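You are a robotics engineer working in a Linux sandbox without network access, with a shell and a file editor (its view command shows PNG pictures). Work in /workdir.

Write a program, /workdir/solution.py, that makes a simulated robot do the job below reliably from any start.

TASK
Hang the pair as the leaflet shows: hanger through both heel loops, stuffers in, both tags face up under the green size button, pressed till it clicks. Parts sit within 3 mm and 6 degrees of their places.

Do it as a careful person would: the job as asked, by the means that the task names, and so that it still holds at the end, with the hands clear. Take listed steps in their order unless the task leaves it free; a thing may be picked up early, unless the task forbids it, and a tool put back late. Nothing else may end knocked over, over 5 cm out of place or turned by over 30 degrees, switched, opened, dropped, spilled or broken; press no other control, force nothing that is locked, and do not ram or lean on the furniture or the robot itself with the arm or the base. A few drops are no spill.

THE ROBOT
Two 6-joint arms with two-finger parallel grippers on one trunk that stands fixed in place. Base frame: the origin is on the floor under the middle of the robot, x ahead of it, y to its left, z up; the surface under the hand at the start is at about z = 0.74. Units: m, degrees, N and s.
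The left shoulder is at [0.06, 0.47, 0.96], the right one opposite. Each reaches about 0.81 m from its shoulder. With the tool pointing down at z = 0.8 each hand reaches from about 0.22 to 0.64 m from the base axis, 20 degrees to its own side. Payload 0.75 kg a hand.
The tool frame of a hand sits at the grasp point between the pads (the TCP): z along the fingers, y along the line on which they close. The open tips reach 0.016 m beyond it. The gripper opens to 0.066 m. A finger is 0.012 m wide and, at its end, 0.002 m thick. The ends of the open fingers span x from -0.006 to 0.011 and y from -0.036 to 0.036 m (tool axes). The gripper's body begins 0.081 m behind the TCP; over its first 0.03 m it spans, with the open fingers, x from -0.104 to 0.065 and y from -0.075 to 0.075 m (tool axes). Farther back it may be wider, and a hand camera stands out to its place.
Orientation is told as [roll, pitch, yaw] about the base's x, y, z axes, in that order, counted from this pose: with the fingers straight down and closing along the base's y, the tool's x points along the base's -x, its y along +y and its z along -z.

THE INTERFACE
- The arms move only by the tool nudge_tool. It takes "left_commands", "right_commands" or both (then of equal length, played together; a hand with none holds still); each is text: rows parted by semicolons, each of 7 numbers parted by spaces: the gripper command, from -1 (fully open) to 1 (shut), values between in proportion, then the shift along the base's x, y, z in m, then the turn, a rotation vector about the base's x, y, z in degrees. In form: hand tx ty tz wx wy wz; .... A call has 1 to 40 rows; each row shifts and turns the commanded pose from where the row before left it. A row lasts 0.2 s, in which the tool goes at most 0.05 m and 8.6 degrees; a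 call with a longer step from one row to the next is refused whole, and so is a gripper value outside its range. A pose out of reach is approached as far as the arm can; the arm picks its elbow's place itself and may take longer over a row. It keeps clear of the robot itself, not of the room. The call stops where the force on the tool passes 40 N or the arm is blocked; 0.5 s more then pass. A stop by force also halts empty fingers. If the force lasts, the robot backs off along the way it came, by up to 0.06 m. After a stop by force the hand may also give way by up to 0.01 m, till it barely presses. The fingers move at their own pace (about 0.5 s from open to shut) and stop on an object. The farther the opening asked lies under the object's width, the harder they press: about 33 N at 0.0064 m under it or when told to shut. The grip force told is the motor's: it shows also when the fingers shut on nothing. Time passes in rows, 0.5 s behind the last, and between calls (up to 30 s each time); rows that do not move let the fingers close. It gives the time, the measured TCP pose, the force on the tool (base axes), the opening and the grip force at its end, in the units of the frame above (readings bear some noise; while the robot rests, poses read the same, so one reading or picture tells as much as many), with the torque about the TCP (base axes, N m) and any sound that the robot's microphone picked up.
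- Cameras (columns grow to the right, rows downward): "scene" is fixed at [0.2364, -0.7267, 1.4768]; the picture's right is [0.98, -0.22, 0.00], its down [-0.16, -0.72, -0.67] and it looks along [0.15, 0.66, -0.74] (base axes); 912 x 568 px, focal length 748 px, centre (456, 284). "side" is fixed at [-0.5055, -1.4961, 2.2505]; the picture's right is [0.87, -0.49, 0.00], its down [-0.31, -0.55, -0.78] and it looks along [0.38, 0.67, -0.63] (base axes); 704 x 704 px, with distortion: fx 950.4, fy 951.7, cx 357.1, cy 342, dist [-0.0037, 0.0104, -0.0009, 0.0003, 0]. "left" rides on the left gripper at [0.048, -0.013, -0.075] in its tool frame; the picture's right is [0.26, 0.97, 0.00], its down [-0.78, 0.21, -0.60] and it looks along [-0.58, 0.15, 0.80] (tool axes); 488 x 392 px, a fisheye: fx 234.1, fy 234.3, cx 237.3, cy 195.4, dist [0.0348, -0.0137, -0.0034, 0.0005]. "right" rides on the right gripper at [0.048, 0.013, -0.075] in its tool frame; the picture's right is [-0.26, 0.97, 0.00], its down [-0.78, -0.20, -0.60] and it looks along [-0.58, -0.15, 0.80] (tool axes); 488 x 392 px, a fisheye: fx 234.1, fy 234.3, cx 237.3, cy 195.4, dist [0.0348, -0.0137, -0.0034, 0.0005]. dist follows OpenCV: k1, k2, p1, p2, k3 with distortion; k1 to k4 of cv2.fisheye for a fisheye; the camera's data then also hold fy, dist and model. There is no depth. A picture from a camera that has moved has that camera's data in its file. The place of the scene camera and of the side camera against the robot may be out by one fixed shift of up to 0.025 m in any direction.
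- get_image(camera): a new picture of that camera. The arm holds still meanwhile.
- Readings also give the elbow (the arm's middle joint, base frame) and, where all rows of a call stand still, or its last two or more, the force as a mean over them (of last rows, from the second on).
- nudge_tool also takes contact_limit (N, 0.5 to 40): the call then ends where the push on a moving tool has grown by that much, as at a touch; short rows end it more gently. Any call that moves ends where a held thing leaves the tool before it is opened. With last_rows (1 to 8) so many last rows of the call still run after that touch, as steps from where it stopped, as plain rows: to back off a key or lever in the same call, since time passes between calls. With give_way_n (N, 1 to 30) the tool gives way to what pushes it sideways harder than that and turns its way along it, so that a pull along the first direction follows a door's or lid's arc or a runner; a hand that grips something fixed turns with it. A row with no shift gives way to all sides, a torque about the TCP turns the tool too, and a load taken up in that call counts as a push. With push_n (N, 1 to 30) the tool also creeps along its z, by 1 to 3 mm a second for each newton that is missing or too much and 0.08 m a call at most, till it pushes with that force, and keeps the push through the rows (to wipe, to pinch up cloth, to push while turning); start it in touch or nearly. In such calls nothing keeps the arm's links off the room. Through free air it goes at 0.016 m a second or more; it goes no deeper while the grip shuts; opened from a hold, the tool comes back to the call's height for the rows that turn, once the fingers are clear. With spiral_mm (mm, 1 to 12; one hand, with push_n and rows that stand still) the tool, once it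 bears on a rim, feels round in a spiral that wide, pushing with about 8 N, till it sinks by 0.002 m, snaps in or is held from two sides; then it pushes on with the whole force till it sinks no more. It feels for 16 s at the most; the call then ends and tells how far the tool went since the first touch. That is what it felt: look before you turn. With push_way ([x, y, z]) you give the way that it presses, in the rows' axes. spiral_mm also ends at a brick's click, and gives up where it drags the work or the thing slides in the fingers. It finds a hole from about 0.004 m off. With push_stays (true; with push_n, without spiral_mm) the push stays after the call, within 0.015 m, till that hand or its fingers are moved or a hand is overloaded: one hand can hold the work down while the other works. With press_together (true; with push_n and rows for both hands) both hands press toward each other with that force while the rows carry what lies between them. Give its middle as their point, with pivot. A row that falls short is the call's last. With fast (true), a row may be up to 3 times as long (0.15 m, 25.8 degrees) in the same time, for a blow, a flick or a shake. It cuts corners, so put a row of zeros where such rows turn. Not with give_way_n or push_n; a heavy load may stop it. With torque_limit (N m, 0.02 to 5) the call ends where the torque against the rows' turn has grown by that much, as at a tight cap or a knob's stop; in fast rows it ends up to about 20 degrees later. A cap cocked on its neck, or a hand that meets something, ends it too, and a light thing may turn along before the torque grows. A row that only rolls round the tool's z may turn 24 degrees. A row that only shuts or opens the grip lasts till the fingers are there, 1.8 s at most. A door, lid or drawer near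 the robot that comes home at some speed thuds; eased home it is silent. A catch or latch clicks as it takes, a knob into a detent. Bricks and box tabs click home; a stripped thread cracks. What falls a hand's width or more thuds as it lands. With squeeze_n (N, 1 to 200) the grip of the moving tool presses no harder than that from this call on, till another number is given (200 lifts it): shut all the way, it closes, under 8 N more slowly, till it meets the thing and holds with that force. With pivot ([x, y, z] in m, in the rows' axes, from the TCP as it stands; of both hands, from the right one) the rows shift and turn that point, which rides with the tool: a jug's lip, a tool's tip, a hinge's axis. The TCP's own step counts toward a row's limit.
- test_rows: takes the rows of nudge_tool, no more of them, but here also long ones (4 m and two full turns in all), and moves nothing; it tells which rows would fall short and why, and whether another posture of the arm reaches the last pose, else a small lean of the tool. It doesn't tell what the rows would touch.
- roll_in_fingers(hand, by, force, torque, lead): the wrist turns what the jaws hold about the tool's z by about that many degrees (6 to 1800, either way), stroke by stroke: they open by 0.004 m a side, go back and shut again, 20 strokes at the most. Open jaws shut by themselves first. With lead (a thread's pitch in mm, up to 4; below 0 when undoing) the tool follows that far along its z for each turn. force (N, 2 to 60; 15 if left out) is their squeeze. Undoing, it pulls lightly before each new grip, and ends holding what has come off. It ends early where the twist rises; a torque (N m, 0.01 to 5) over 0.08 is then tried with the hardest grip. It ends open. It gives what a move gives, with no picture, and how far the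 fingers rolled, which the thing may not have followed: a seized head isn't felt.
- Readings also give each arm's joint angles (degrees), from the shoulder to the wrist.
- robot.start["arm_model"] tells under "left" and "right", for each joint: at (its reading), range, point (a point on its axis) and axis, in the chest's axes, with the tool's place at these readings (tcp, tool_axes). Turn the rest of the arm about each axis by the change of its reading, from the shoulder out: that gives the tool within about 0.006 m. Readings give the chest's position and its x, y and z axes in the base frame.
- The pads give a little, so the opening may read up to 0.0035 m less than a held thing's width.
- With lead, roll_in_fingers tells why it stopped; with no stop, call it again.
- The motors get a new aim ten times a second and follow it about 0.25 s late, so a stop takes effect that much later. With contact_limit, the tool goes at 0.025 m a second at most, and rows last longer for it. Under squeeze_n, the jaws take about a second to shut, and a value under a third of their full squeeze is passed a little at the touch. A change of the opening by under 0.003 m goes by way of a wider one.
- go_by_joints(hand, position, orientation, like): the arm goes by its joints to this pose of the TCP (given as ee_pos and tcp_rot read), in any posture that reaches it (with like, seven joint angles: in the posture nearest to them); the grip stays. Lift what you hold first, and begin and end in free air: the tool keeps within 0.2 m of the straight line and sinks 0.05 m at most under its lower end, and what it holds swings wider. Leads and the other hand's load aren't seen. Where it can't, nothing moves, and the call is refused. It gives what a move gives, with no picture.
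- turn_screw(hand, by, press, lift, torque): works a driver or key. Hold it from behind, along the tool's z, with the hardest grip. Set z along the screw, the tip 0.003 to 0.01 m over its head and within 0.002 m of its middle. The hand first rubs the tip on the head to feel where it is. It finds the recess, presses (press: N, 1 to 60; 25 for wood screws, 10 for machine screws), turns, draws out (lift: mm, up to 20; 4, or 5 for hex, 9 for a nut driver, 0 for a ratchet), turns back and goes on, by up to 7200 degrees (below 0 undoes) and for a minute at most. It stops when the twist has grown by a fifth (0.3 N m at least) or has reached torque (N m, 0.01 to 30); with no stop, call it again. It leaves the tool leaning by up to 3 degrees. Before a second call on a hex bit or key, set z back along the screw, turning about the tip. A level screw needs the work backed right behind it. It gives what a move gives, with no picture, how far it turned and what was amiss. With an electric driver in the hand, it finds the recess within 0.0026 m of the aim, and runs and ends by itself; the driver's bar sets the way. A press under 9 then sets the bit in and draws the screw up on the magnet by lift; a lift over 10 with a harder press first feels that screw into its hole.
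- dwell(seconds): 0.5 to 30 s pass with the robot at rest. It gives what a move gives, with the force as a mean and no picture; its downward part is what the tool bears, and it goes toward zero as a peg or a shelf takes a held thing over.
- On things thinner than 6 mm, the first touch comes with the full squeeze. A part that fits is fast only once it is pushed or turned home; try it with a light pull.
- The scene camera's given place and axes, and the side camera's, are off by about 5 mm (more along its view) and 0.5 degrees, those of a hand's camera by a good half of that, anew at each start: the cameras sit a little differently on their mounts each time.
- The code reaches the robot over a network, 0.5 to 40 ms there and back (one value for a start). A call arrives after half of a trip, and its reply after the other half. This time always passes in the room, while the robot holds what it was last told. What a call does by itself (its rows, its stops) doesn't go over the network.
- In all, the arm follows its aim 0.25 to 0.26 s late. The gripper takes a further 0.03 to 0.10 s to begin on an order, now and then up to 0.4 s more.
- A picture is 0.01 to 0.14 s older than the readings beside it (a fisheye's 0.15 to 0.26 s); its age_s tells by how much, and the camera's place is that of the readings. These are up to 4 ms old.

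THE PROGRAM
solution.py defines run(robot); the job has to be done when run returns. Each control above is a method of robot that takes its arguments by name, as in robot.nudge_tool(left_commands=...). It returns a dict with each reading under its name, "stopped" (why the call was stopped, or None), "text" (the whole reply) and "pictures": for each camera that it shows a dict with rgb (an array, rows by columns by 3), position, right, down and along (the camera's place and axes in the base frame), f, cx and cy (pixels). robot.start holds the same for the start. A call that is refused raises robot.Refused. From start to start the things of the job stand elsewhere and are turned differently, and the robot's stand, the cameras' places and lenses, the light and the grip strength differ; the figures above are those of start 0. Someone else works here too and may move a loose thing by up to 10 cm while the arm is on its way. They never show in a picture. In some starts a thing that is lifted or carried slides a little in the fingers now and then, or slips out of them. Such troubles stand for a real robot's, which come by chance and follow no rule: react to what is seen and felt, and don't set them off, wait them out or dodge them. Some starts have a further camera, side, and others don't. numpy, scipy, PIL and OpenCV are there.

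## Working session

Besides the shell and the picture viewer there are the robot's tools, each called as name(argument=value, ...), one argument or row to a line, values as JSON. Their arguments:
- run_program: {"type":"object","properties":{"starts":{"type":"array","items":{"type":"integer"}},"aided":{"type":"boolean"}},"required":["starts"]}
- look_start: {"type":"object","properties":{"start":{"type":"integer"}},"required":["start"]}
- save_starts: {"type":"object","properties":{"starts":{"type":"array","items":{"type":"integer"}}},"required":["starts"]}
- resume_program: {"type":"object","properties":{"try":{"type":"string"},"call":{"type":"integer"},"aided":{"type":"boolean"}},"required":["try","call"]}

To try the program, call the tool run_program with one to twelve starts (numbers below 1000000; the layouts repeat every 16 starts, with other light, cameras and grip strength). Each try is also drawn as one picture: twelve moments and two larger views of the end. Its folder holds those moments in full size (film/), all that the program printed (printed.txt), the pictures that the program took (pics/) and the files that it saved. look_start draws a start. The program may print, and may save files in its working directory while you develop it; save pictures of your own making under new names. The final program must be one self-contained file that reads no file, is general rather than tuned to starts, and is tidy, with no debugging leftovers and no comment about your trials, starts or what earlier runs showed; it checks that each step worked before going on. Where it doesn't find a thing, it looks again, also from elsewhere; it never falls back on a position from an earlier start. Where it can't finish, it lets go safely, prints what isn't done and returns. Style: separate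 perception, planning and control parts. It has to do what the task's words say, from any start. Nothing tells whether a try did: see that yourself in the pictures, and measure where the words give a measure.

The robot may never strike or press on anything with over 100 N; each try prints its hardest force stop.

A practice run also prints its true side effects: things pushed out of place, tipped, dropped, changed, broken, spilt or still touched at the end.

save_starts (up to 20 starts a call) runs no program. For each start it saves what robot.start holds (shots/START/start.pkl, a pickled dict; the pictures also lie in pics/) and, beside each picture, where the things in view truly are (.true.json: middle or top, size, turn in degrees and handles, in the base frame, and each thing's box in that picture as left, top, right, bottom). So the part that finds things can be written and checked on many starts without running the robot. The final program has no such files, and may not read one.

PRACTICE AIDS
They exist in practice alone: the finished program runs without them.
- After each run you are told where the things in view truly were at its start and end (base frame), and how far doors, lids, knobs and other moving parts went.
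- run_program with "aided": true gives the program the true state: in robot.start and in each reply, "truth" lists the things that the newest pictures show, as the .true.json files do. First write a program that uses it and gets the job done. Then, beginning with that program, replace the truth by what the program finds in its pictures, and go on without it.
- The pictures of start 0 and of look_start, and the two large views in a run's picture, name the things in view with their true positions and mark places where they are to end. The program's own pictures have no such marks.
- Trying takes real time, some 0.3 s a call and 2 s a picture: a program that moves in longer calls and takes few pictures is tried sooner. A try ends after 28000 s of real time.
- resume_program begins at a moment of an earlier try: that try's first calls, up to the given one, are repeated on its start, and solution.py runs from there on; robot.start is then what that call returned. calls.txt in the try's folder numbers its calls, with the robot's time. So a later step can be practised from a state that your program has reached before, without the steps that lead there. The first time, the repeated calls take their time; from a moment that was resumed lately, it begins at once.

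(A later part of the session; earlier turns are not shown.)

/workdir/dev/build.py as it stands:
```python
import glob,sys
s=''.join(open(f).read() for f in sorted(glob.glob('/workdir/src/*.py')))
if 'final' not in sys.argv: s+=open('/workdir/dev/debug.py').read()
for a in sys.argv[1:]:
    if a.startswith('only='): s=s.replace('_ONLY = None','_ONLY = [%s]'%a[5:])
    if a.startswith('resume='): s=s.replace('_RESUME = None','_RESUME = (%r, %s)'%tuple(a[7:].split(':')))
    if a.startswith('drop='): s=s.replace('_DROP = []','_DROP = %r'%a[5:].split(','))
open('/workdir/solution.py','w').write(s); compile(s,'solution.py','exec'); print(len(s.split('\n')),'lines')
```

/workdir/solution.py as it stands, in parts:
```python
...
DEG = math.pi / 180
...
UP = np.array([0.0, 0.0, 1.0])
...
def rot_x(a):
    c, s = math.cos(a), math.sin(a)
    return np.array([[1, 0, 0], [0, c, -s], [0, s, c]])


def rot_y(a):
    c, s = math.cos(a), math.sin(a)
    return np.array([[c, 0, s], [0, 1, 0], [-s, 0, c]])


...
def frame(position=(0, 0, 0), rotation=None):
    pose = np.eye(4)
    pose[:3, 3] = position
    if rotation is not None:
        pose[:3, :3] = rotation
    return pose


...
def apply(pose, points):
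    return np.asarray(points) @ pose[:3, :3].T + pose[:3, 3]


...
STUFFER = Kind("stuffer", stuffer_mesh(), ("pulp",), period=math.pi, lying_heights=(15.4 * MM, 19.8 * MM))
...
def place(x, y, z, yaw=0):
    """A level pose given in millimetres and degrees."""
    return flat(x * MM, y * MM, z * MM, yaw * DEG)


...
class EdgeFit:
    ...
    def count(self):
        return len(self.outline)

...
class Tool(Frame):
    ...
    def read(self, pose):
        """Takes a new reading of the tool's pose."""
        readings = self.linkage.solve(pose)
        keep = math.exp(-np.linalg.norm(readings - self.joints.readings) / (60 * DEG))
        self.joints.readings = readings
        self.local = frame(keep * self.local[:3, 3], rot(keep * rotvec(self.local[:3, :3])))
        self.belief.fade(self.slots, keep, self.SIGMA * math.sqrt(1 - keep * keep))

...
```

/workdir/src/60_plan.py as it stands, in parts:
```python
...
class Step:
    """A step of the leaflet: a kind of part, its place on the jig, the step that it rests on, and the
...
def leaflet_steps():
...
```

View /workdir/v/o.png

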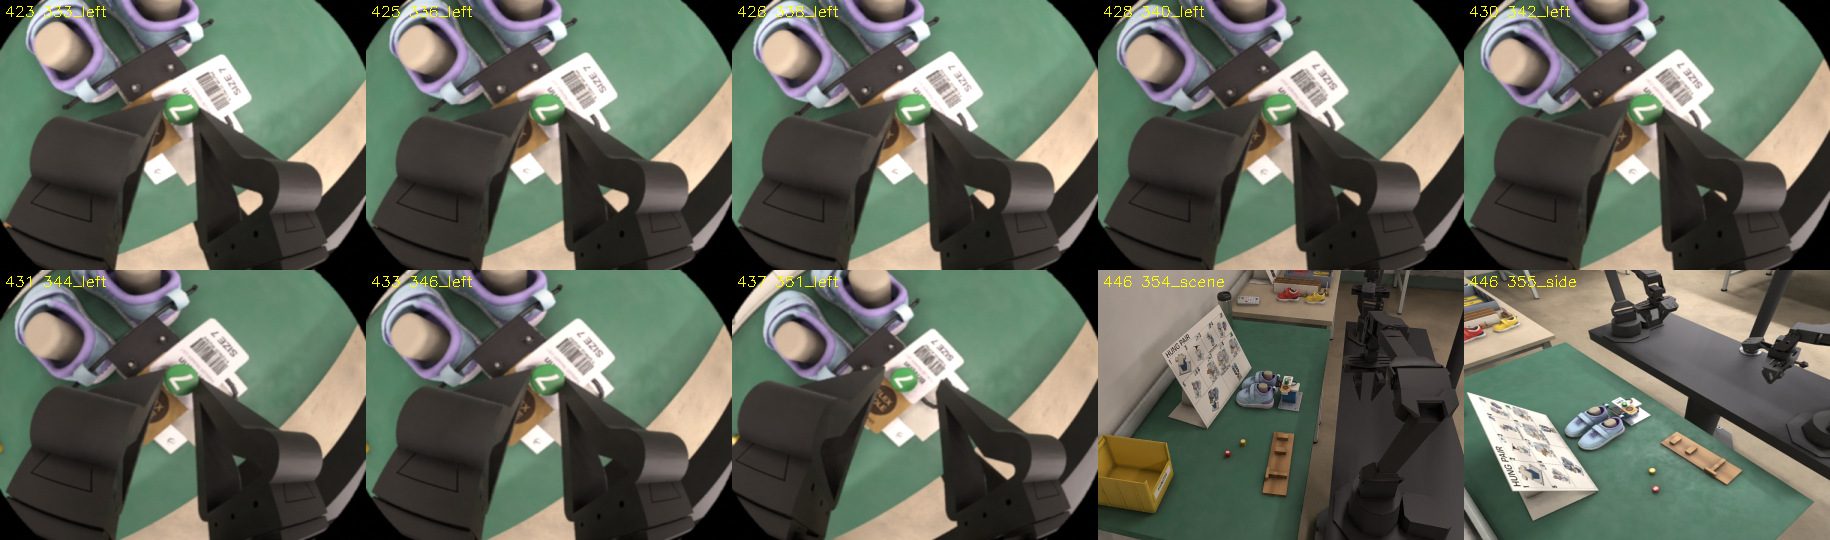

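```bash
cd /workdir && cmp solution.py bak/solution_final_051.py && echo same && wc -l solution.py && python -m py_compile solution.py && echo compiled && awk 'length>120' solution.py | wc -l && grep -n -i -E "open\(|np\.load|pickle|imwrite|\.save\(|truth|trial|start [0-9]|debug|TODO" solution.py | head -20; grep -n "print(" solution.py
```

```text
same
2948 solution.py
compiled
0
1515:        heights, trials = self.heights(), []
1521:            trials.append((fit.merit - 0.6 / math.sqrt(fit.count + 1) - 0.003 * fit.surprise, name, fit))
1522:        merit, name, fit = max(trials, key=lambda trial: trial[0], default=(0, None, None))
2944:        print("Not done: " + ", ".join(undone) if undone else "The pair is hung.")
```

```bash
cd /workdir && grep -n "def leaflet_steps" -A 50 solution.py && grep -n "def square_up" -A 50 solution.py
```

```text
2038:def leaflet_steps():
2039-    def from_above(*heights):
2040-        return np.outer(heights, UP)
2041-
2042-    hanger = Step(HANGER, place(0, 0, 70), None, from_above(36, 14))
2043-    threading = np.array([(2, 30, 82), (2, 30, 30), (2, 29, 1), (2, 14, 1), (2, 0, 1)])
2044-    shoes = [Step(kind, place(18.3, 42.8 * side, 0), None, threading * (1, side, 1))
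2045-             for kind, side in zip(SHOES, (1, -1))]
2046-    stuffing = np.array([(0.7, -1, 76), (0.7, -1, 56), (0.4, -0.1, 10)])
2047-    stuffers = [Step(STUFFER, shoe.on_jig @ place(46.8, 0, 23.3) @ frame((0, 0, 0), rot_y(1.6 * DEG)), shoe,
2048-                     stuffing * (1, side, 1)) for shoe, side in zip(shoes, (1, -1))]
2049-    return [hanger, *shoes, *stuffers,
2050-            Step(KRAFT_TAG, place(-28.1, 0, 74, -90), hanger, from_above(38, 20)),
2051-            Step(BARCODE_TAG, place(-28.1, 0, 75, 90), hanger, from_above(38, 19)),
2052-            Step(BUTTON, place(-28.1, 0, 76), hanger, from_above(36, 17))]
2053-
2054-
2055-@dataclass
2056-class Carry:
2057-    """One pick and place."""
2058-    thing: Thing
2059-    tool: Tool
2060-    grasp: Grasp
2061-    goal: Goal
2062-    cost: float
2063-
2064-
2065-@dataclass
2066-class Planner:
2067-    """Chooses the next carry toward a step, minding the steps still to come.  In thinking ahead it
2068-    may overlook some things, or keep the room of some bodies free."""
2069-    scene: Scene
2070-    steps: list
2071-    failures: list = field(default_factory=list)
2072-    overlooked: list = field(default_factory=list)
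2073-    reserved: list = field(default_factory=list)
2074-
2075-    EASY, HARD, RELAY = 7.0, 25.0, 4.0
2076-
2077-    def take_stock(self):
2078-        """Notes for each step which part, if any, lies at or about its place.  A shoe counts only
2079-        while the hanger sits on its pins."""
2080-        for step in self.steps:
2081-            step.thing = None
2082-            is_ready = step.base.thing if step.base else step.kind is HANGER or self.steps[0].is_within(self.scene, 4)
2083-            for thing in self.scene.all(step.kind) if is_ready else ():
2084-                goal = step.goal(self.scene)
2085-                if thing.found and not thing.held and np.linalg.norm((inverse(goal.pose) @ thing.pose)[:3, 3]) < 0.016:
2086-                    step.thing = thing
2087-                    thing.attach(goal.base)
2088-
2790:    def square_up(self, arm, hanger):
2791-        """Turns the hanger, by the button on its stud and within its play on the pins, square to the pair.
2792-        The hand turns farther while the hanger lags."""
2793-        turn = 0.0
2794-        for _ in range(8):
2795-            self.scene.jostle(hanger)
2796-            self.look(arm.hand, hanger)
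2797-            ahead, aside, _ = sum(apply(inverse(hanger.pose), self.scene.one(kind).middle) for kind in SHOES)
2798-            skew = math.atan2(aside, ahead)
2799-            if abs(skew) < 0.4 * DEG:
2800-                break
2801-            turn = np.clip(skew + 0.5 * turn * (turn * skew > 0), -3 * DEG, 3 * DEG)
2802-            swing = hanger.pose @ flat(0, 0, 0, turn) @ inverse(hanger.pose)
2803-            arm.reach(swing @ arm.tool.pose, 0, tries=1, learn=False)
2804-
2805-    def let_go(self, arm, thing, goal, opening):
2806-        arm.open_to(opening)
2807-        thing.settle(goal.base, goal.local)
2808-        arm.rise(apply(thing.pose, thing.kind.hull)[:, 2].max() - apply(arm.tool.pose, FINGERTIP)[2] + 0.02)
2809-        sighting = self.look(arm.hand, thing)[thing]
2810-        if not sighting.good and not sighting.hidden:
2811-            self.find_fallen(arm, thing, thing.jolted())
2812-        elif goal.base and HANDLING[thing.kind].recheck:
2813-            arm.rise(0.05)
2814-            self.look(arm.hand, thing)
2815-
2816-    def carry_out(self, carry, step):
2817-        arm, thing, goal = self.arms[carry.tool.hand], carry.thing, carry.goal
2818-        self.give_way_to(arm)
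2819-        self.pick(arm, thing, carry.grasp)
2820-        step.thing = None
2821-        for other in self.steps:
2822-            if other.kind is thing.kind and goal.base is None:
2823-                self.back_out(arm, thing, other.planned_goal(self.scene))
2824-        if thing.kind is BUTTON:
2825-            self.scene.latched = False
2826-        self.put(arm, thing, goal)
2827-        self.let_go(arm, thing, goal, carry.grasp.opening)
2828-
2829-    # ---- setbacks ----
2830-
2831-    def find_fallen(self, arm, thing, leads):
2832-        """Looks for a part that has not stayed where it was, first at these leads."""
2833-        self.scene.lose(thing)
2834-        thing.leads += leads
2835-        cameras = [arm.hand] + self.fixed_cameras
2836-        for camera in cameras:
2837-            self.look(camera)
2838-        self.discover([thing], cameras)
2839-
2840-    def give_up_load(self, arm, thing, places):
```

```bash
cd /workdir && ls src dev && grep -n "stuffing" src/*.py && cat dev/score.py && cat dev/sb4.py && cat dev/ev.sh
```

```text
dev:
a1.py
a10.py
a2.py
a3.py
a4.py
a5.py
a6.py
a7.py
a8.py
a9.py
aerr.py
b.py
b1.py
ba.py
bel.py
bias.py
bt.py
build.py
c1.py
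c2.py
c3.py
c4.py
c5.py
c5b.py
c5c.py
c6.py
c7.py
c8.py
c9.py
ch.py
cmp.py
crop.py
debug.py
det.py
det2.py
dl.sh
e1.py
e10.py
e11.py
e12.py
e13.py
e14.py
e15.py
e16.py
e17.py
e2.py
e3.py
e4.py
e5.py
e6.py
e7.py
e8.py
e9.py
ed.py
ends.py
ev.sh
evf.py
exlib.py
fall.py
fin.py
fing.py
fjig.py
frest.py
fshoe.py
fshoe2.py
ft.py
held.py
hm.py
hs.py
leaf.py
lf1.py
lf2.py
lg.sh
lib.py
mc.py
mem.py
mont.py
mp.py
mv.py
old30.py
p1.py
p2.py
p20.py
p21.py
p22.py
p3.py
pl.py
plot.py
pm.py
qs.py
qs2.py
rail.py
rec.py
redisc.py
rep.py
rf.py
rum.py
sb.py
sb2.py
sb3.py
sb4.py
score.py
shade.py
shapes.py
sheet.py
sm.sh
sp.py
sp2.py
st1.py
stuf_data.py
stuf_fit.py
t1.py
t10.py
t2.py
t3.py
t4.py
t5.py
t6.py
t7.py
t8.py
t9.py
tip.py
tip2.py
tip3.py
tl.py
tr.py
u1.py
u2.py
u3.py
u4.py
u5.py
u6.py
u7.py
u8.py
vv.py
we.py
we2.py

src:
00_head.py
10_arm.py
20_mesh.py
25_parts.py
30_camera.py
40_belief.py
45_detect.py
50_eyes.py
60_plan.py
70_control.py
80_job.py
src/60_plan.py:424:    stuffing = np.array([(0.7, -1, 76), (0.7, -1, 56), (0.4, -0.1, 10)])
src/60_plan.py:426:                     stuffing * (1, side, 1)) for shoe, side in zip(shoes, (1, -1))]
import sys,numpy as np
# rows: start hanger_y hanger_yaw | Lshoe x y yaw, Lstuffer x y | Rshoe x y yaw, Rstuffer x y   (mm from the jig's grid point)
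for l in sys.stdin:
    n,hy,ha,*v=map(float,l.split()); J=[];S=[];H=[]
    for side,(x,y,a,u,w) in zip((1,-1),(v[:5],v[5:])):
        J+=[np.hypot(x-126.3,y-43.5*side),np.hypot(u-92.2,w-43*side)]
        S+=[np.hypot(u-x+34.1,w-(y-34*np.radians(a)-0.5*side))]; H+=[np.hypot(x-126.3,y-hy-126*np.radians(ha)-43.5*side)]
    print(int(n),'from jig',np.round(J,1),'stuffer from shoe',np.round(S,1),'shoe from hanger',np.round(H,1))
from cmp import *
import os,re
for run in sys.argv[1:]:
    try:
        L=open(f'/workdir/runs/{run}/log.txt').read().split('\n'); M={}; last=None
        for l in L:
            p=re.search(r'pic (\d+) call',l)
            if p: last=int(p.group(1))
            for k in ('brought green','PLACED green'):
                if k in l: M[k]=last
        out=[]
        for i in range(M['brought green'],M['PLACED green']+1):
            sc,d,pic=restore(run,i); P=inverse(sc.one(JIG).pose)@sc.one(HANGER).pose
            mid=apply(inverse(sc.one(HANGER).pose),(sc.one(LEFT_SHOE).middle+sc.one(RIGHT_SHOE).middle)/2)
            out.append('%5.2f/%4.1f'%(yaw_of(P)/DEG,P[1,3]/MM))
        if len(out)>4 or os.environ.get('ALL'): print(run[:3],run[9:],d['camera'][0],*out,'| mid %.1f'%(mid[1]/MM),flush=True)
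    except Exception as e: print('#',run,repr(e)[:80],file=sys.stderr)
#!/bin/bash
for r in /workdir/runs/$1_*; do echo $(basename $r) c$(grep -c CARRY $r/log.txt) $(grep -E "SETBACK|BRINGFAIL|UNLOADFAIL|EXC|REFIND|GOREF|GOSTOP" $r/log.txt | sed 's/SETBACK [^:]*: //' | cut -c1-70 | head -8 | tr '\n' '|') $(grep "END cpu" $r/log.txt| tail -1 | cut -c1-30); done
```

```bash
cd /workdir && sed -n 2640,2790p solution.py
```

```text
    def park(self, arm):
        if not self.is_parked(arm):
            arm.travel(parking_pose(arm.tool))

    def give_way_to(self, arm):
        for other in self.arms.values():
            if other is not arm:
                self.park(other)

    def steer(self, arm, aim, tolerance, check, focus=ON_FINGERTIPS):
        """Moves and looks in turns until the tool is at the pose that aim() gives."""
        for patience in (1, 1.15, 1.3, 1.6, 2, 2.5):
            is_free = arm.reach(aim(), 0.8 * patience * tolerance, focus)
            check()
            if arm.distance_to(aim(), focus) < patience * tolerance:
                return
            if not is_free:
                break
        raise Setback("the %s hand does not get to its place" % arm.hand)

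    # ---- picking ----

    def pick(self, arm, thing, grasp):
        kind, planned = thing.kind, {other: other.pose for other in self.scene.things if other.found}
        seen = []

        def aim(height):
            return lambda: raised(thing.pose @ grasp.pose, height)

        def check():
            seen.append(self.audit(arm.hand, thing, trusted=any(seen))[thing].good)
            for other, pose in planned.items():
                distance, turn, tilt = Goal(None, pose).miss(other)
                if not other.found or distance > 0.02 or max(turn, tilt) > 15 * DEG:
                    raise Surprise("the %s has moved" % other.name)

        above = apply(thing.pose, kind.hull)[:, 2].max() - apply(thing.pose @ grasp.pose, FINGERTIP)[2]
        arm.grip = 1 - 2 * grasp.opening / FULL_GAP
        arm.travel(aim(above + 0.04)())
        thing.loosen(0.2 * thing.leeway() * (thing.parent is None))
        check()
        if not any(seen):
            arm.reach(aim(above + 0.02)(), 3 * MM)
            check()
        if not any(seen):
            self.find_fallen(arm, thing, thing.jolted())
            raise Setback("the hand's camera does not make out the %s" % thing.name)
        if kind in SHOES:
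            self.weigh_side(arm.hand, thing)
            if thing.kind is not kind:
                raise Surprise("this is the other shoe")
        elif thing.may_be_reversed and (kind is BUTTON or kind in TAGS or kind is STUFFER and thing.has_toppled):
            if self.scene.weigh_ends(arm.hand, thing):
                raise Surprise("the %s lies the other way round" % thing.name)
        self.steer(arm, aim(min(above, 0.022) + 8 * MM), 1.8 * MM, check)
        self.steer(arm, aim(0), 1.2 * MM, check)
        if grasp.on_surface:
            arm.push_down(6)
        arm.shut(HANDLING[kind].squeeze)
        arm.held_gap = arm.tool.gap
        if abs(arm.tool.gap - grasp.width + 1.5 * MM) > 2.6 * MM + 0.08 * grasp.width:
            arm.open_to(grasp.opening)
            raise Setback("the grip on the %s is amiss" % thing.name)
        self.grasp, self.origin, self.hand_origin = grasp, Goal(thing.parent, thing.local), arm.tool.pose
        thing.attach(arm.tool)
        thing.loosen(0.1 * thing.leeway())
        self.check_load(arm, thing)

    def check_load(self, arm, thing):
        """Measures how the part now sits in the fingers."""
        thing.loosen(0.003 * thing.leeway())
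        if not arm.has_lost_its_load():
            sighting = self.look(arm.hand, thing)[thing]
            if sighting.convincing:
                return
            arm.shut(HANDLING[thing.kind].squeeze)
        if arm.has_lost_its_load() or not self.scene.refind_load(arm.tool, sighting.fit.merit) and sighting.refuted:
            raise Slip("the %s has slipped" % thing.name)

    # ---- placing ----

    def aim_on_the_way(self, thing, goal, shift):
        """Where the tool must be for a held part to be at a shift of a goal's approach."""
        return goal.off(shift) @ frame((0, 0, 0), rot_y(-HANDLING[thing.kind].lean * DEG)) @ inverse(thing.local)

    def bring(self, arm, thing, goal, check):
        """Leads a held part in by its approach and down to its place."""
        handling = HANDLING[thing.kind]
        focus = Focus(apply(thing.local, np.array(handling.spot) * MM), handling.size * MM)
        tolerance, accuracy = np.array((handling.tolerance, handling.accuracy) if goal.base else (2, 2)) * MM
        leg = goal.leg_of(thing)
        if leg is None:
            arm.rise(0.025)
            check()
            arm.travel(self.aim_on_the_way(thing, goal, goal.approach[0]))
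            check()
            slide, turn, tilt = Goal(arm.tool, inverse(self.grasp.pose)).miss(thing)
            has_slid = slide > 4 * MM or max(turn, tilt) > 5 * DEG
            if has_slid and np.isinf(self.planner.placing_cost(thing, goal.track())).any():
                raise Slip("the %s sits too crooked in the fingers" % thing.name)
        for shift in goal.approach[leg or 1:]:
            self.steer(arm, lambda: self.aim_on_the_way(thing, goal, shift), tolerance, check, focus)
        arm.reach(goal.off(handling.drop * MM * UP) @ inverse(thing.local), 0.7 * accuracy, focus, tries=4, learn=False)
        check()

    def back_out(self, arm, thing, goal):
        """Leads a part that is on its way in back along that way."""
        for shift in goal.approach[goal.leg_of(thing) or 0:0:-1]:
            way = goal.base.pose[:3, :3] @ (shift - goal.shift_of(thing))
            arm.reach(shifted(arm.tool.pose, way), 2 * MM, tries=3)

    def put(self, arm, thing, goal):
        """Brings a part to its place, anew until it sits well.  A stuffer does not follow a shoe that it nudges."""
        handling, hanger = HANDLING[thing.kind], self.scene.one(HANGER)
        presses, touched = thing.kind is BUTTON and goal.base, hanger if thing.kind in SHOES else goal.base
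        if thing.kind is STUFFER and goal.base:
            goal = goal.fixed_to(self.scene.one(JIG))

        def check():
            if goal.base and thing is not hanger:
                self.scene.jostle(touched)
            self.check_load(arm, thing)

        for allowed in ((handling.accuracy if goal.base else 3) + np.array([0, 0.2, 0.5, 0.8, 1.2])) * MM:
            try:
                self.bring(arm, thing, goal, check)
                offset = goal.offset(thing) - handling.drop * MM * UP
                if presses:
                    self.press(arm, thing, offset)
                elif np.linalg.norm(offset[:2]) < allowed and abs(offset[2]) < allowed + handling.slack * MM:
                    return
            except Slip:
                raise
            except Setback:
                arm.shut(handling.squeeze)
                check()
            if presses and self.scene.latched:
                return self.square_up(arm, hanger)
        raise Setback("the %s does not go home" % thing.name)

    def press(self, arm, thing, offset):
        """Presses the button, if it sits on the stud, ever harder until it has clicked."""
        for force in range(8, 33, 6) if offset[2] < 10 * MM or self.scene.latched else ():
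            arm.push_down(force)
            if self.scene.latched:
                break
        arm.push_down(0)
        self.check_load(arm, thing)

    def square_up(self, arm, hanger):
```

```bash
cd /workdir && cat dev/sb.py && sed -n 2860,2948p solution.py && grep -n "class Step" -A 45 solution.py && grep -n "^HANDLING" -B 22 -A 14 solution.py
```

```text
from cmp import *
import os,re
for run in sys.argv[1:]:
    L=open(f'/workdir/runs/{run}/log.txt').read().split('\n'); marks=[]; last=None
    for l in L:
        p=re.search(r'pic (\d+) call',l)
        if p: last=int(p.group(1))
        if 'PLACED' in l or 'brought stuffer' in l: marks.append((last,l[7:26].strip()))
    marks.append((last,'end')); print(run)
    for i,what in marks:
        sc,d,pic=restore(run,i); J=inverse(sc.one(JIG).pose); out=[]
        for t in sorted([t for t in sc.things if t.kind in SHOES or t.kind is STUFFER],key=lambda t:(t.kind is STUFFER,-t.middle[1])):
            m=apply(J,t.middle)/MM
            if abs(abs(m[1])-43)<8 and 50<m[0]<120:
                up=(J@t.pose)[:3,2]/DEG
                out.append('%s(%.1f,%.1f'%(t.name[:2],m[0]+25.7,m[1])+(' lean %.1f,%.1f)'%(up[0],up[1]) if t.kind is STUFFER else ')'))
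        if len(out)>1: print('  %3d %-18s'%(i,what),' '.join(out))
            self.back_out(arm, thing, places[0])
            goal = self.planner.resting_place(thing)
            if goal is None:
                arm.rise(0.025)
                arm.travel(raised(self.hand_origin, 0.04))
                arm.reach(raised(self.hand_origin, 3 * MM), 2 * MM, tries=2, learn=False)
                return self.give_up_load(arm, thing, places)
            self.bring(arm, thing, goal, lambda: self.look(arm.hand, thing))
        self.let_go(arm, thing, goal, min(FULL_GAP, arm.tool.gap + 0.012))

    def recover(self, step):
        """Gets the hands empty and clear."""
        for arm in self.arms.values():
            for tries_left in (4, 3, 2, 1):
                try:
                    load = self.scene.load_of(arm.tool)
                    if load and tries_left > 1:
                        self.unload(arm, load, step)
                    elif load:
                        self.give_up_load(arm, load, [step.goal(self.scene)])
                    if not self.is_parked(arm):
                        arm.rise(0.04)
                    break
                except Setback:
                    arm.hold_still()

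    # ---- the steps ----

    def is_done(self, step):
        """The limit widens a little once a step has been corrected or later ones are under way, and to
        the one asked for once those are on the stud."""
        begun = [later.kind for later in self.steps[self.steps.index(step) + 1:] if later.tries]
        if step.corrections == self.MOST_CORRECTIONS:
            return step.is_within(self.scene, self.WIDEST_LIMIT)
        if any(kind in (*TAGS, BUTTON) for kind in begun):
            return step.is_within(self.scene, self.ASKED_LIMIT)
        return step.is_within(self.scene, HANDLING[step.kind].limit + 0.4 * bool(step.corrections or begun))

    def next_step(self):
        self.planner.take_stock()
        return next((step for step in self.steps if not self.is_done(step)), None)

    def advance(self, step):
        """Makes one carry toward a step."""
        if self.has_dropped:
            self.inspect()
        self.audit("scene")
        self.find_missing(step)
        if step is not self.next_step():
            return
        things = [thing for thing in self.planner.candidates(step) if thing.found]
        carry = self.planner.next_carry(step, things) if things and self.scene.one(JIG).found else None
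        if carry is None:
            step.tries += self.MOST_TRIES // 4
            for thing in things:
                self.look_over(thing.middle[:2])
                self.look_over(step.goal(self.scene).pose[:2, 3])
            raise Setback("no hand can bring the %s" % step.kind.name)
        try:
            self.carry_out(carry, step)
        except Setback as setback:
            self.planner.failures += [] if isinstance(setback, Surprise) else [carry]
            raise

    def work(self):
        """Always turns to the first step that is not done, until none is left or one will not go."""
        while True:
            step = self.next_step()
            if step is None or step.tries >= self.MOST_TRIES:
                return
            is_correction = step.is_within(self.scene, self.WIDEST_LIMIT)
            try:
                self.advance(step)
            except Setback:
                self.recover(step)
            step.tries, step.corrections = step.tries + 1, step.corrections + is_correction

    def do(self):
        for stage in (self.survey, self.work, self.look_round):
            try:
                stage()
            except Setback:
                self.recover(self.steps[0])
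        undone = [step.kind.name for step in self.steps if not step.is_within(self.scene, self.ASKED_LIMIT)]
        print("Not done: " + ", ".join(undone) if undone else "The pair is hung.")


def run(robot):
    Job(robot).do()
2002:class Step:
2003-    """A step of the leaflet: a kind of part, its place on the jig, the step that it rests on, and the
2004-    shifts in millimetres by way of which it comes in."""
2005-    kind: Kind
2006-    on_jig: np.ndarray
2007-    base: "Step"
2008-    approach: np.ndarray
2009-    thing: Thing = None
2010-    tries: int = 0
2011-    corrections: int = 0
2012-
2013-    def is_within(self, scene, millimetres):
2014-        """Whether its part sits within that distance, and twice as many degrees, of its place, be that told
2015-        from a shoe or from the jig; the button must have clicked."""
2016-        if self.thing is None or not self.thing.found:
2017-            return False
2018-        if self.kind is BUTTON:
2019-            return scene.latched
2020-        distance, turn, tilt = np.max([self.goal(scene, share).miss(self.thing) for share in (0, 1)], axis=0)
2021-        return distance < millimetres * MM and max(turn, tilt) < 2 * millimetres * DEG
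2022-
2023-    def planned_goal(self, scene):
2024-        return Goal(scene.one(JIG), self.on_jig, self.approach * MM)
2025-
2026-    def goal(self, scene, share=0.5):
2027-        """The place as it follows from where the base truly lies.  The tags keep square to the jig
2028-        though the hanger has play on its pins; a stuffer makes up for a share of what its shoe is off."""
2029-        planned = self.planned_goal(scene)
2030-        if self.base is None:
2031-            return planned
2032-        base, local = self.base.thing, inverse(self.base.on_jig) @ self.on_jig
2033-        shares = (0, 0, 0, 0, 0, 1) if base.kind is HANGER else (share, share, 0, 0, 0, 0)
2034-        local = twisted(local, shares * twist_between(local, inverse(base.pose) @ planned.pose))
2035-        return Goal(base, local, planned.approach)
2036-
2037-
2038-def leaflet_steps():
2039-    def from_above(*heights):
2040-        return np.outer(heights, UP)
2041-
2042-    hanger = Step(HANGER, place(0, 0, 70), None, from_above(36, 14))
2043-    threading = np.array([(2, 30, 82), (2, 30, 30), (2, 29, 1), (2, 14, 1), (2, 0, 1)])
2044-    shoes = [Step(kind, place(18.3, 42.8 * side, 0), None, threading * (1, side, 1))
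2045-             for kind, side in zip(SHOES, (1, -1))]
2046-    stuffing = np.array([(0.7, -1, 76), (0.7, -1, 56), (0.4, -0.1, 10)])
2047-    stuffers = [Step(STUFFER, shoe.on_jig @ place(46.8, 0, 23.3) @ frame((0, 0, 0), rot_y(1.6 * DEG)), shoe,
2492-        return self.tool.gap < self.held_gap - max(2.5 * MM, 0.2 * self.held_gap)
2493-
2494-
2495-# ======================================================================================
2496-# Control: the job
2497-# ======================================================================================
2498-
2499-@dataclass
2500-class Handling:
2501-    """How a kind of part is handled; in newtons, millimetres and degrees."""
2502-    squeeze: float
2503-    spot: tuple             # the spot of the part whose place counts
2504-    size: float             # turns count as they show this far from the spot
2505-    drop: float = 0.0       # the height over its place at which it is let go
2506-    slack: float = 1.0      # how much higher or lower will do
2507-    tolerance: float = 1.0  # how exactly it is led in
2508-    accuracy: float = 1.2   # how exactly it is held before it is let go
2509-    limit: float = 2.4      # how exactly it has to lie then
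2510-    lean: float = 0.0       # how far it is tipped back on its way in, so that a toe does not drag
2511-    recheck: bool = False   # whether it is measured again from higher up, as no pin fixes its place
2512-
2513-
2514:HANDLING = {HANGER: Handling(25, (0, 0, 0), 30, slack=2),
2515-            BUTTON: Handling(25, (0, 0, 0), 20),
2516-            STUFFER: Handling(12, (0, 0, 15), 30, drop=3.4, slack=1.5, tolerance=1.5, accuracy=0.9, limit=2.2,
2517-                              recheck=True),
2518-            **dict.fromkeys(SHOES, Handling(25, (40, 0, 55), 50, drop=1, tolerance=1.5, accuracy=1.1, limit=1.8,
2519-                                            lean=3, recheck=True)),
2520-            **dict.fromkeys(TAGS, Handling(12, (0, 0, 0), 25, drop=0.5, slack=5))}
2521-
2522-
2523-class Job:
2524-    """Works through the leaflet, looking after every move."""
2525-
2526-    MOST_TRIES, MOST_CORRECTIONS = 16, 3
2527-    ASKED_LIMIT, WIDEST_LIMIT = 3, 7
2528-
```

```bash
cd /workdir && grep -n "def reach" -A 42 solution.py | sed -n 1,110p; ls runs | grep 051; sed -n '1,400p' runs/051_*1146*/calls.txt | tail -32 | cut -c1-260
```

```text
1896:def reach_cost(tool, poses):
1897-    """What nearness to the joints' limits costs at these tool poses; infinite beyond them.
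1898-    A nearly straight elbow makes the hand unsteady."""
1899-    readings = tool.readings_for(poses)
1900-    room, bend = joint_room(readings), readings[..., 2] - JOINT_LOW[2]
1901-    cost = 3 * np.maximum(1 - room / (14 * DEG), 0) ** 2 + 7 * np.maximum(1 - bend / (50 * DEG), 0) ** 2
1902-    return np.where(room > 0, cost, np.inf)
1903-
1904-
1905-def standing_cost(tool, kind, poses, obstacles, wanted=True):
1906-    """For each (wanted) grasp of a kind, the cost of holding the part at the worst of these poses."""
1907-    grasps = GRASPS[kind]
1908-    hands = np.array(poses)[:, None] @ np.array([grasp.pose for grasp in grasps])
1909-    lifted = hands.copy()
1910-    lifted[..., 2, 3] += 0.03
1911-    cost = np.where(wanted, np.maximum(reach_cost(tool, hands), reach_cost(tool, lifted)).max(axis=0), np.inf)
1912-    openings = np.array([grasp.opening for grasp in grasps])
1913-    for opening in np.unique(openings):
1914-        chosen = np.isfinite(cost) & (openings == opening)
1915-        if chosen.any():
1916-            cost[chosen] += obstacles.hand_cost(hands[:, chosen], opening).max(axis=0)
1917-    return cost
1918-
1919-
1920-def own_cost(kind):
1921-    return np.array([grasp.cost for grasp in GRASPS[kind]])
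1922-
1923-
1924-def picking_cost(tool, kind, pose, obstacles):
1925-    return standing_cost(tool, kind, [pose], obstacles) + own_cost(kind)
1926-
1927-
1928:def reach_estimate(tool, kind, places, costs):
1929-    """For each place of a part, the least of these costs of its grasps together with that of reaching
1930-    the place; by a sample of the grasps."""
1931-    usable = np.argsort(costs)[:np.isfinite(costs).sum()]
1932-    usable = usable[np.unique(np.geomspace(1, len(usable) + 1e-6, 50).astype(int)) - 1] if len(usable) else usable
1933-    hands = np.array([grasp.pose for grasp in GRASPS[kind]])[usable]
1934-    return (reach_cost(tool, places[:, None] @ hands) + costs[usable]).min(axis=1, initial=np.inf)
1935-
1936-
1937-# ======================================================================================
1938-# Planning: where the parts go, and how they get there
1939-# ======================================================================================
1940-
1941-@dataclass
1942-class Goal:
1943-    """A part's place on a base (None for the room), and the shifts from it, in the base's axes,
1944-    by way of which the part comes in."""
1945-    base: Thing
1946-    local: np.ndarray
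1947-    approach: np.ndarray = field(default_factory=lambda: np.array([(0, 0, 20), (0, 0, 4)]) * MM)
1948-
1949-    @property
1950-    def pose(self):
1951-        return self.local if self.base is None else self.base.pose @ self.local
1952-
1953-    def off(self, shift):
1954-        """The pose moved by a shift in the base's axes."""
1955-        return shifted(self.pose, shift if self.base is None else self.base.pose[:3, :3] @ shift)
1956-
1957-    def track(self):
1958-        """The poses that the part passes at its lowest."""
1959-        entry = self.approach[0] * (1, 1, 0)
1960-        return [self.off(share * entry) for share in ((1, 0.5, 0) if entry.any() else (0,))]
1961-
1962-    def variants(self, kind):
1963-        """The same place with the part turned in each way that makes no difference."""
1964-        count = min(24, round(2 * math.pi / kind.period))
1965-        return [Goal(self.base, self.local @ flat(0, 0, 0, 2 * math.pi * k / count), self.approach)
1966-                for k in range(count)]
1967-
1968-    def fixed_to(self, base):
1969-        """The same place, told on another base."""
1970-        return replace(self, base=base, local=inverse(base.pose) @ self.pose)
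--
2446:    def reach(self, pose, tolerance, focus=ON_FINGERTIPS, tries=6, learn=True):
2447-        """Goes straight to a pose and works off what the soft joints leave.  Returns False if
2448-        something holds the hand back."""
2449-        if joint_room(self.tool.readings_for(pose)) < min(-9 * DEG, joint_room(self.readings) - 3 * DEG):
2450-            raise Setback("a pose is out of the %s arm's reach" % self.hand)
2451-        distance, stalls = self.distance_to(pose, focus), 0
2452-        for _ in range(tries):
2453-            if distance < tolerance or stalls == 2:
2454-                break
2455-            if distance > 5 * MM:
2456-                self.follow(straight_path(self.tool, self.tool.pose, pose, 8 * MM), learn)
2457-            else:
2458-                self.follow([self.readings + self._fine_step(self.tool.readings_for(pose), focus)], learn)
2459-            before, distance = distance, self.distance_to(pose, focus)
2460-            stalls = stalls + 1 if distance > max(3 * MM, 0.5 * before) else 0
2461-        return stalls < 2
2462-
2463-    def travel(self, pose):
2464-        """Goes to a pose over whatever is in between."""
2465-        path = free_path(self.scene, self.tool, pose)
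2466-        if path is None:
2467-            raise Setback("the %s hand has no free path" % self.hand)
2468-        self.follow(path)
2469-
2470-    def rise(self, height):
2471-        """Goes up, drawing in where the arm is at its limit."""
2472-        readings = self.tool.readings_for(raised(self.tool.pose, height))
2473-        top = self.tool.pose_at(np.clip(readings, JOINT_LOW - 8 * DEG, JOINT_HIGH + 6 * DEG))
2474-        self.follow(straight_path(self.tool, self.tool.pose, top, 12 * MM))
2475-
2476-    def push_down(self, force):
2477-        """Bears down on the fingertips with about that force, without pushing sideways."""
2478-        wrench = np.r_[-force * UP, np.cross(self.tool.pose[:3, :3] @ FINGERTIP, -force * UP)]
2479-        bend = self.GIVE * (self.tool.linkage.jacobian(self.readings).T @ wrench)
037_start1051
051_start1136
051_start1137
051_start1138
051_start1139
051_start1140
051_start1141
051_start1142
051_start1143
051_start1144
051_start1145
051_start1146
051_start1147
289 414.4 s nudge_tool
290 415.9 s nudge_tool
291 417.3 s nudge_tool
292 418.6 s nudge_tool
293 418.6 s get_image
294 419.9 s nudge_tool
295 421.1 s nudge_tool
296 421.1 s get_image
297 421.4 s get_image
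298 423.0 s nudge_tool
299 423.1 s get_image
300 424.6 s nudge_tool
301 424.6 s get_image
302 426.1 s nudge_tool
303 426.2 s get_image
304 427.9 s nudge_tool
305 427.9 s get_image
306 429.4 s nudge_tool
307 429.5 s get_image
308 431.0 s nudge_tool
309 431.1 s get_image
310 432.6 s nudge_tool
311 432.6 s get_image
312 434.1 s nudge_tool
313 434.9 s nudge_tool
314 436.6 s nudge_tool
315 437.4 s go_by_joints
316 437.4 s get_image
317 445.3 s nudge_tool
318 446.0 s go_by_joints
319 446.1 s get_image
320 446.4 s get_image
```

```bash
cd /workdir && python - <<'E'
p='src/60_plan.py'; s=open(p).read()
old='''    stuffing = np.array([(0.7, -1, 76), (0.7, -1, 56), (0.4, -0.1, 10)])
    stuffers = [Step(STUFFER, shoe.on_jig @ place(46.8, 0, 23.3) @ frame((0, 0, 0), rot_y(1.6 * DEG)), shoe,
                     stuffing * (1, side, 1)) for shoe, side in zip(shoes, (1, -1))]
'''
new='''    stuffing = np.array([(0.7, -0.3, 76), (0.7, -0.3, 56), (0.4, 0, 10)])
    stuffers = [Step(STUFFER, shoe.on_jig @ on_insole(side), shoe, stuffing * (1, side, 1))
                for shoe, side in zip(shoes, (1, -1))]
'''
assert old in s; s=s.replace(old,new)
old='''        return np.outer(heights, UP)

'''
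new='''        return np.outer(heights, UP)

    def on_insole(side):
        return place(46.8, -0.65 * side, 23.3) @ frame((0, 0, 0), rot_x(-1.9 * DEG * side) @ rot_y(1.6 * DEG))

'''
assert s.count(old)==1; s=s.replace(old,new); open(p,'w').write(s)
E
grep -n "^def rot_x" src/*.py; python dev/build.py && python -c "
import solution as S, numpy as np
for st in S.leaflet_steps()[3:5]: print(np.round(st.on_jig[:3,3]*1000,2), np.round(st.on_jig[:3,2]*57.3,2), np.round(S.apply(st.on_jig, np.array([0,0,0.022]))*1000,2))
"; cd dev; python sb.py $(ls ../runs | grep ^050) 2>&1 | grep -E "start|end"
```

```text
src/00_head.py:44:def rot_x(a):
3092 lines
[65.1  42.15 23.3 ] [ 1.6   1.9  57.25] [65.71 42.88 45.28]
[ 65.1  -42.15  23.3 ] [ 1.6  -1.9  57.25] [ 65.71 -42.88  45.28]
050_start1122
  162 end                le(126.7,44.0) ri(126.5,-43.9) st(92.4,44.0 lean 2.4,2.2) st(92.1,-44.4 lean 1.8,-2.2)
050_start1125
  147 end                le(127.7,42.7) ri(127.3,-43.7) st(92.1,43.8 lean 2.2,2.5) st(92.6,-41.1 lean 2.4,1.0)
050_start1126
  117 end                le(126.1,44.2) ri(126.5,-42.6) st(91.0,44.3 lean 1.5,2.0) st(91.2,-43.4 lean 1.8,-1.8)
050_start1131
  134 end                le(126.5,42.1) ri(126.3,-43.7) st(91.9,43.2 lean 1.7,1.5) st(91.9,-41.6 lean 1.5,1.7)
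050_start1132
  137 end                le(127.2,43.2) ri(126.5,-42.5) st(92.1,43.7 lean 1.4,0.9) st(91.9,-42.8 lean 1.5,-2.1)
050_start1133
  113 end                le(126.2,44.7) ri(128.0,-43.4) st(90.8,41.8 lean 2.5,-1.6) st(93.3,-41.7 lean 2.2,2.2)
050_start1134
  122 end                le(126.7,42.4) ri(127.7,-44.4) st(91.7,43.3 lean 1.4,1.9) st(92.8,-42.2 lean 1.5,2.0)
050_start1135
  144 end                le(126.2,44.0) ri(126.9,-43.8) st(92.3,41.9 lean 1.6,-1.3) st(92.0,-45.2 lean 1.7,-1.9)
```

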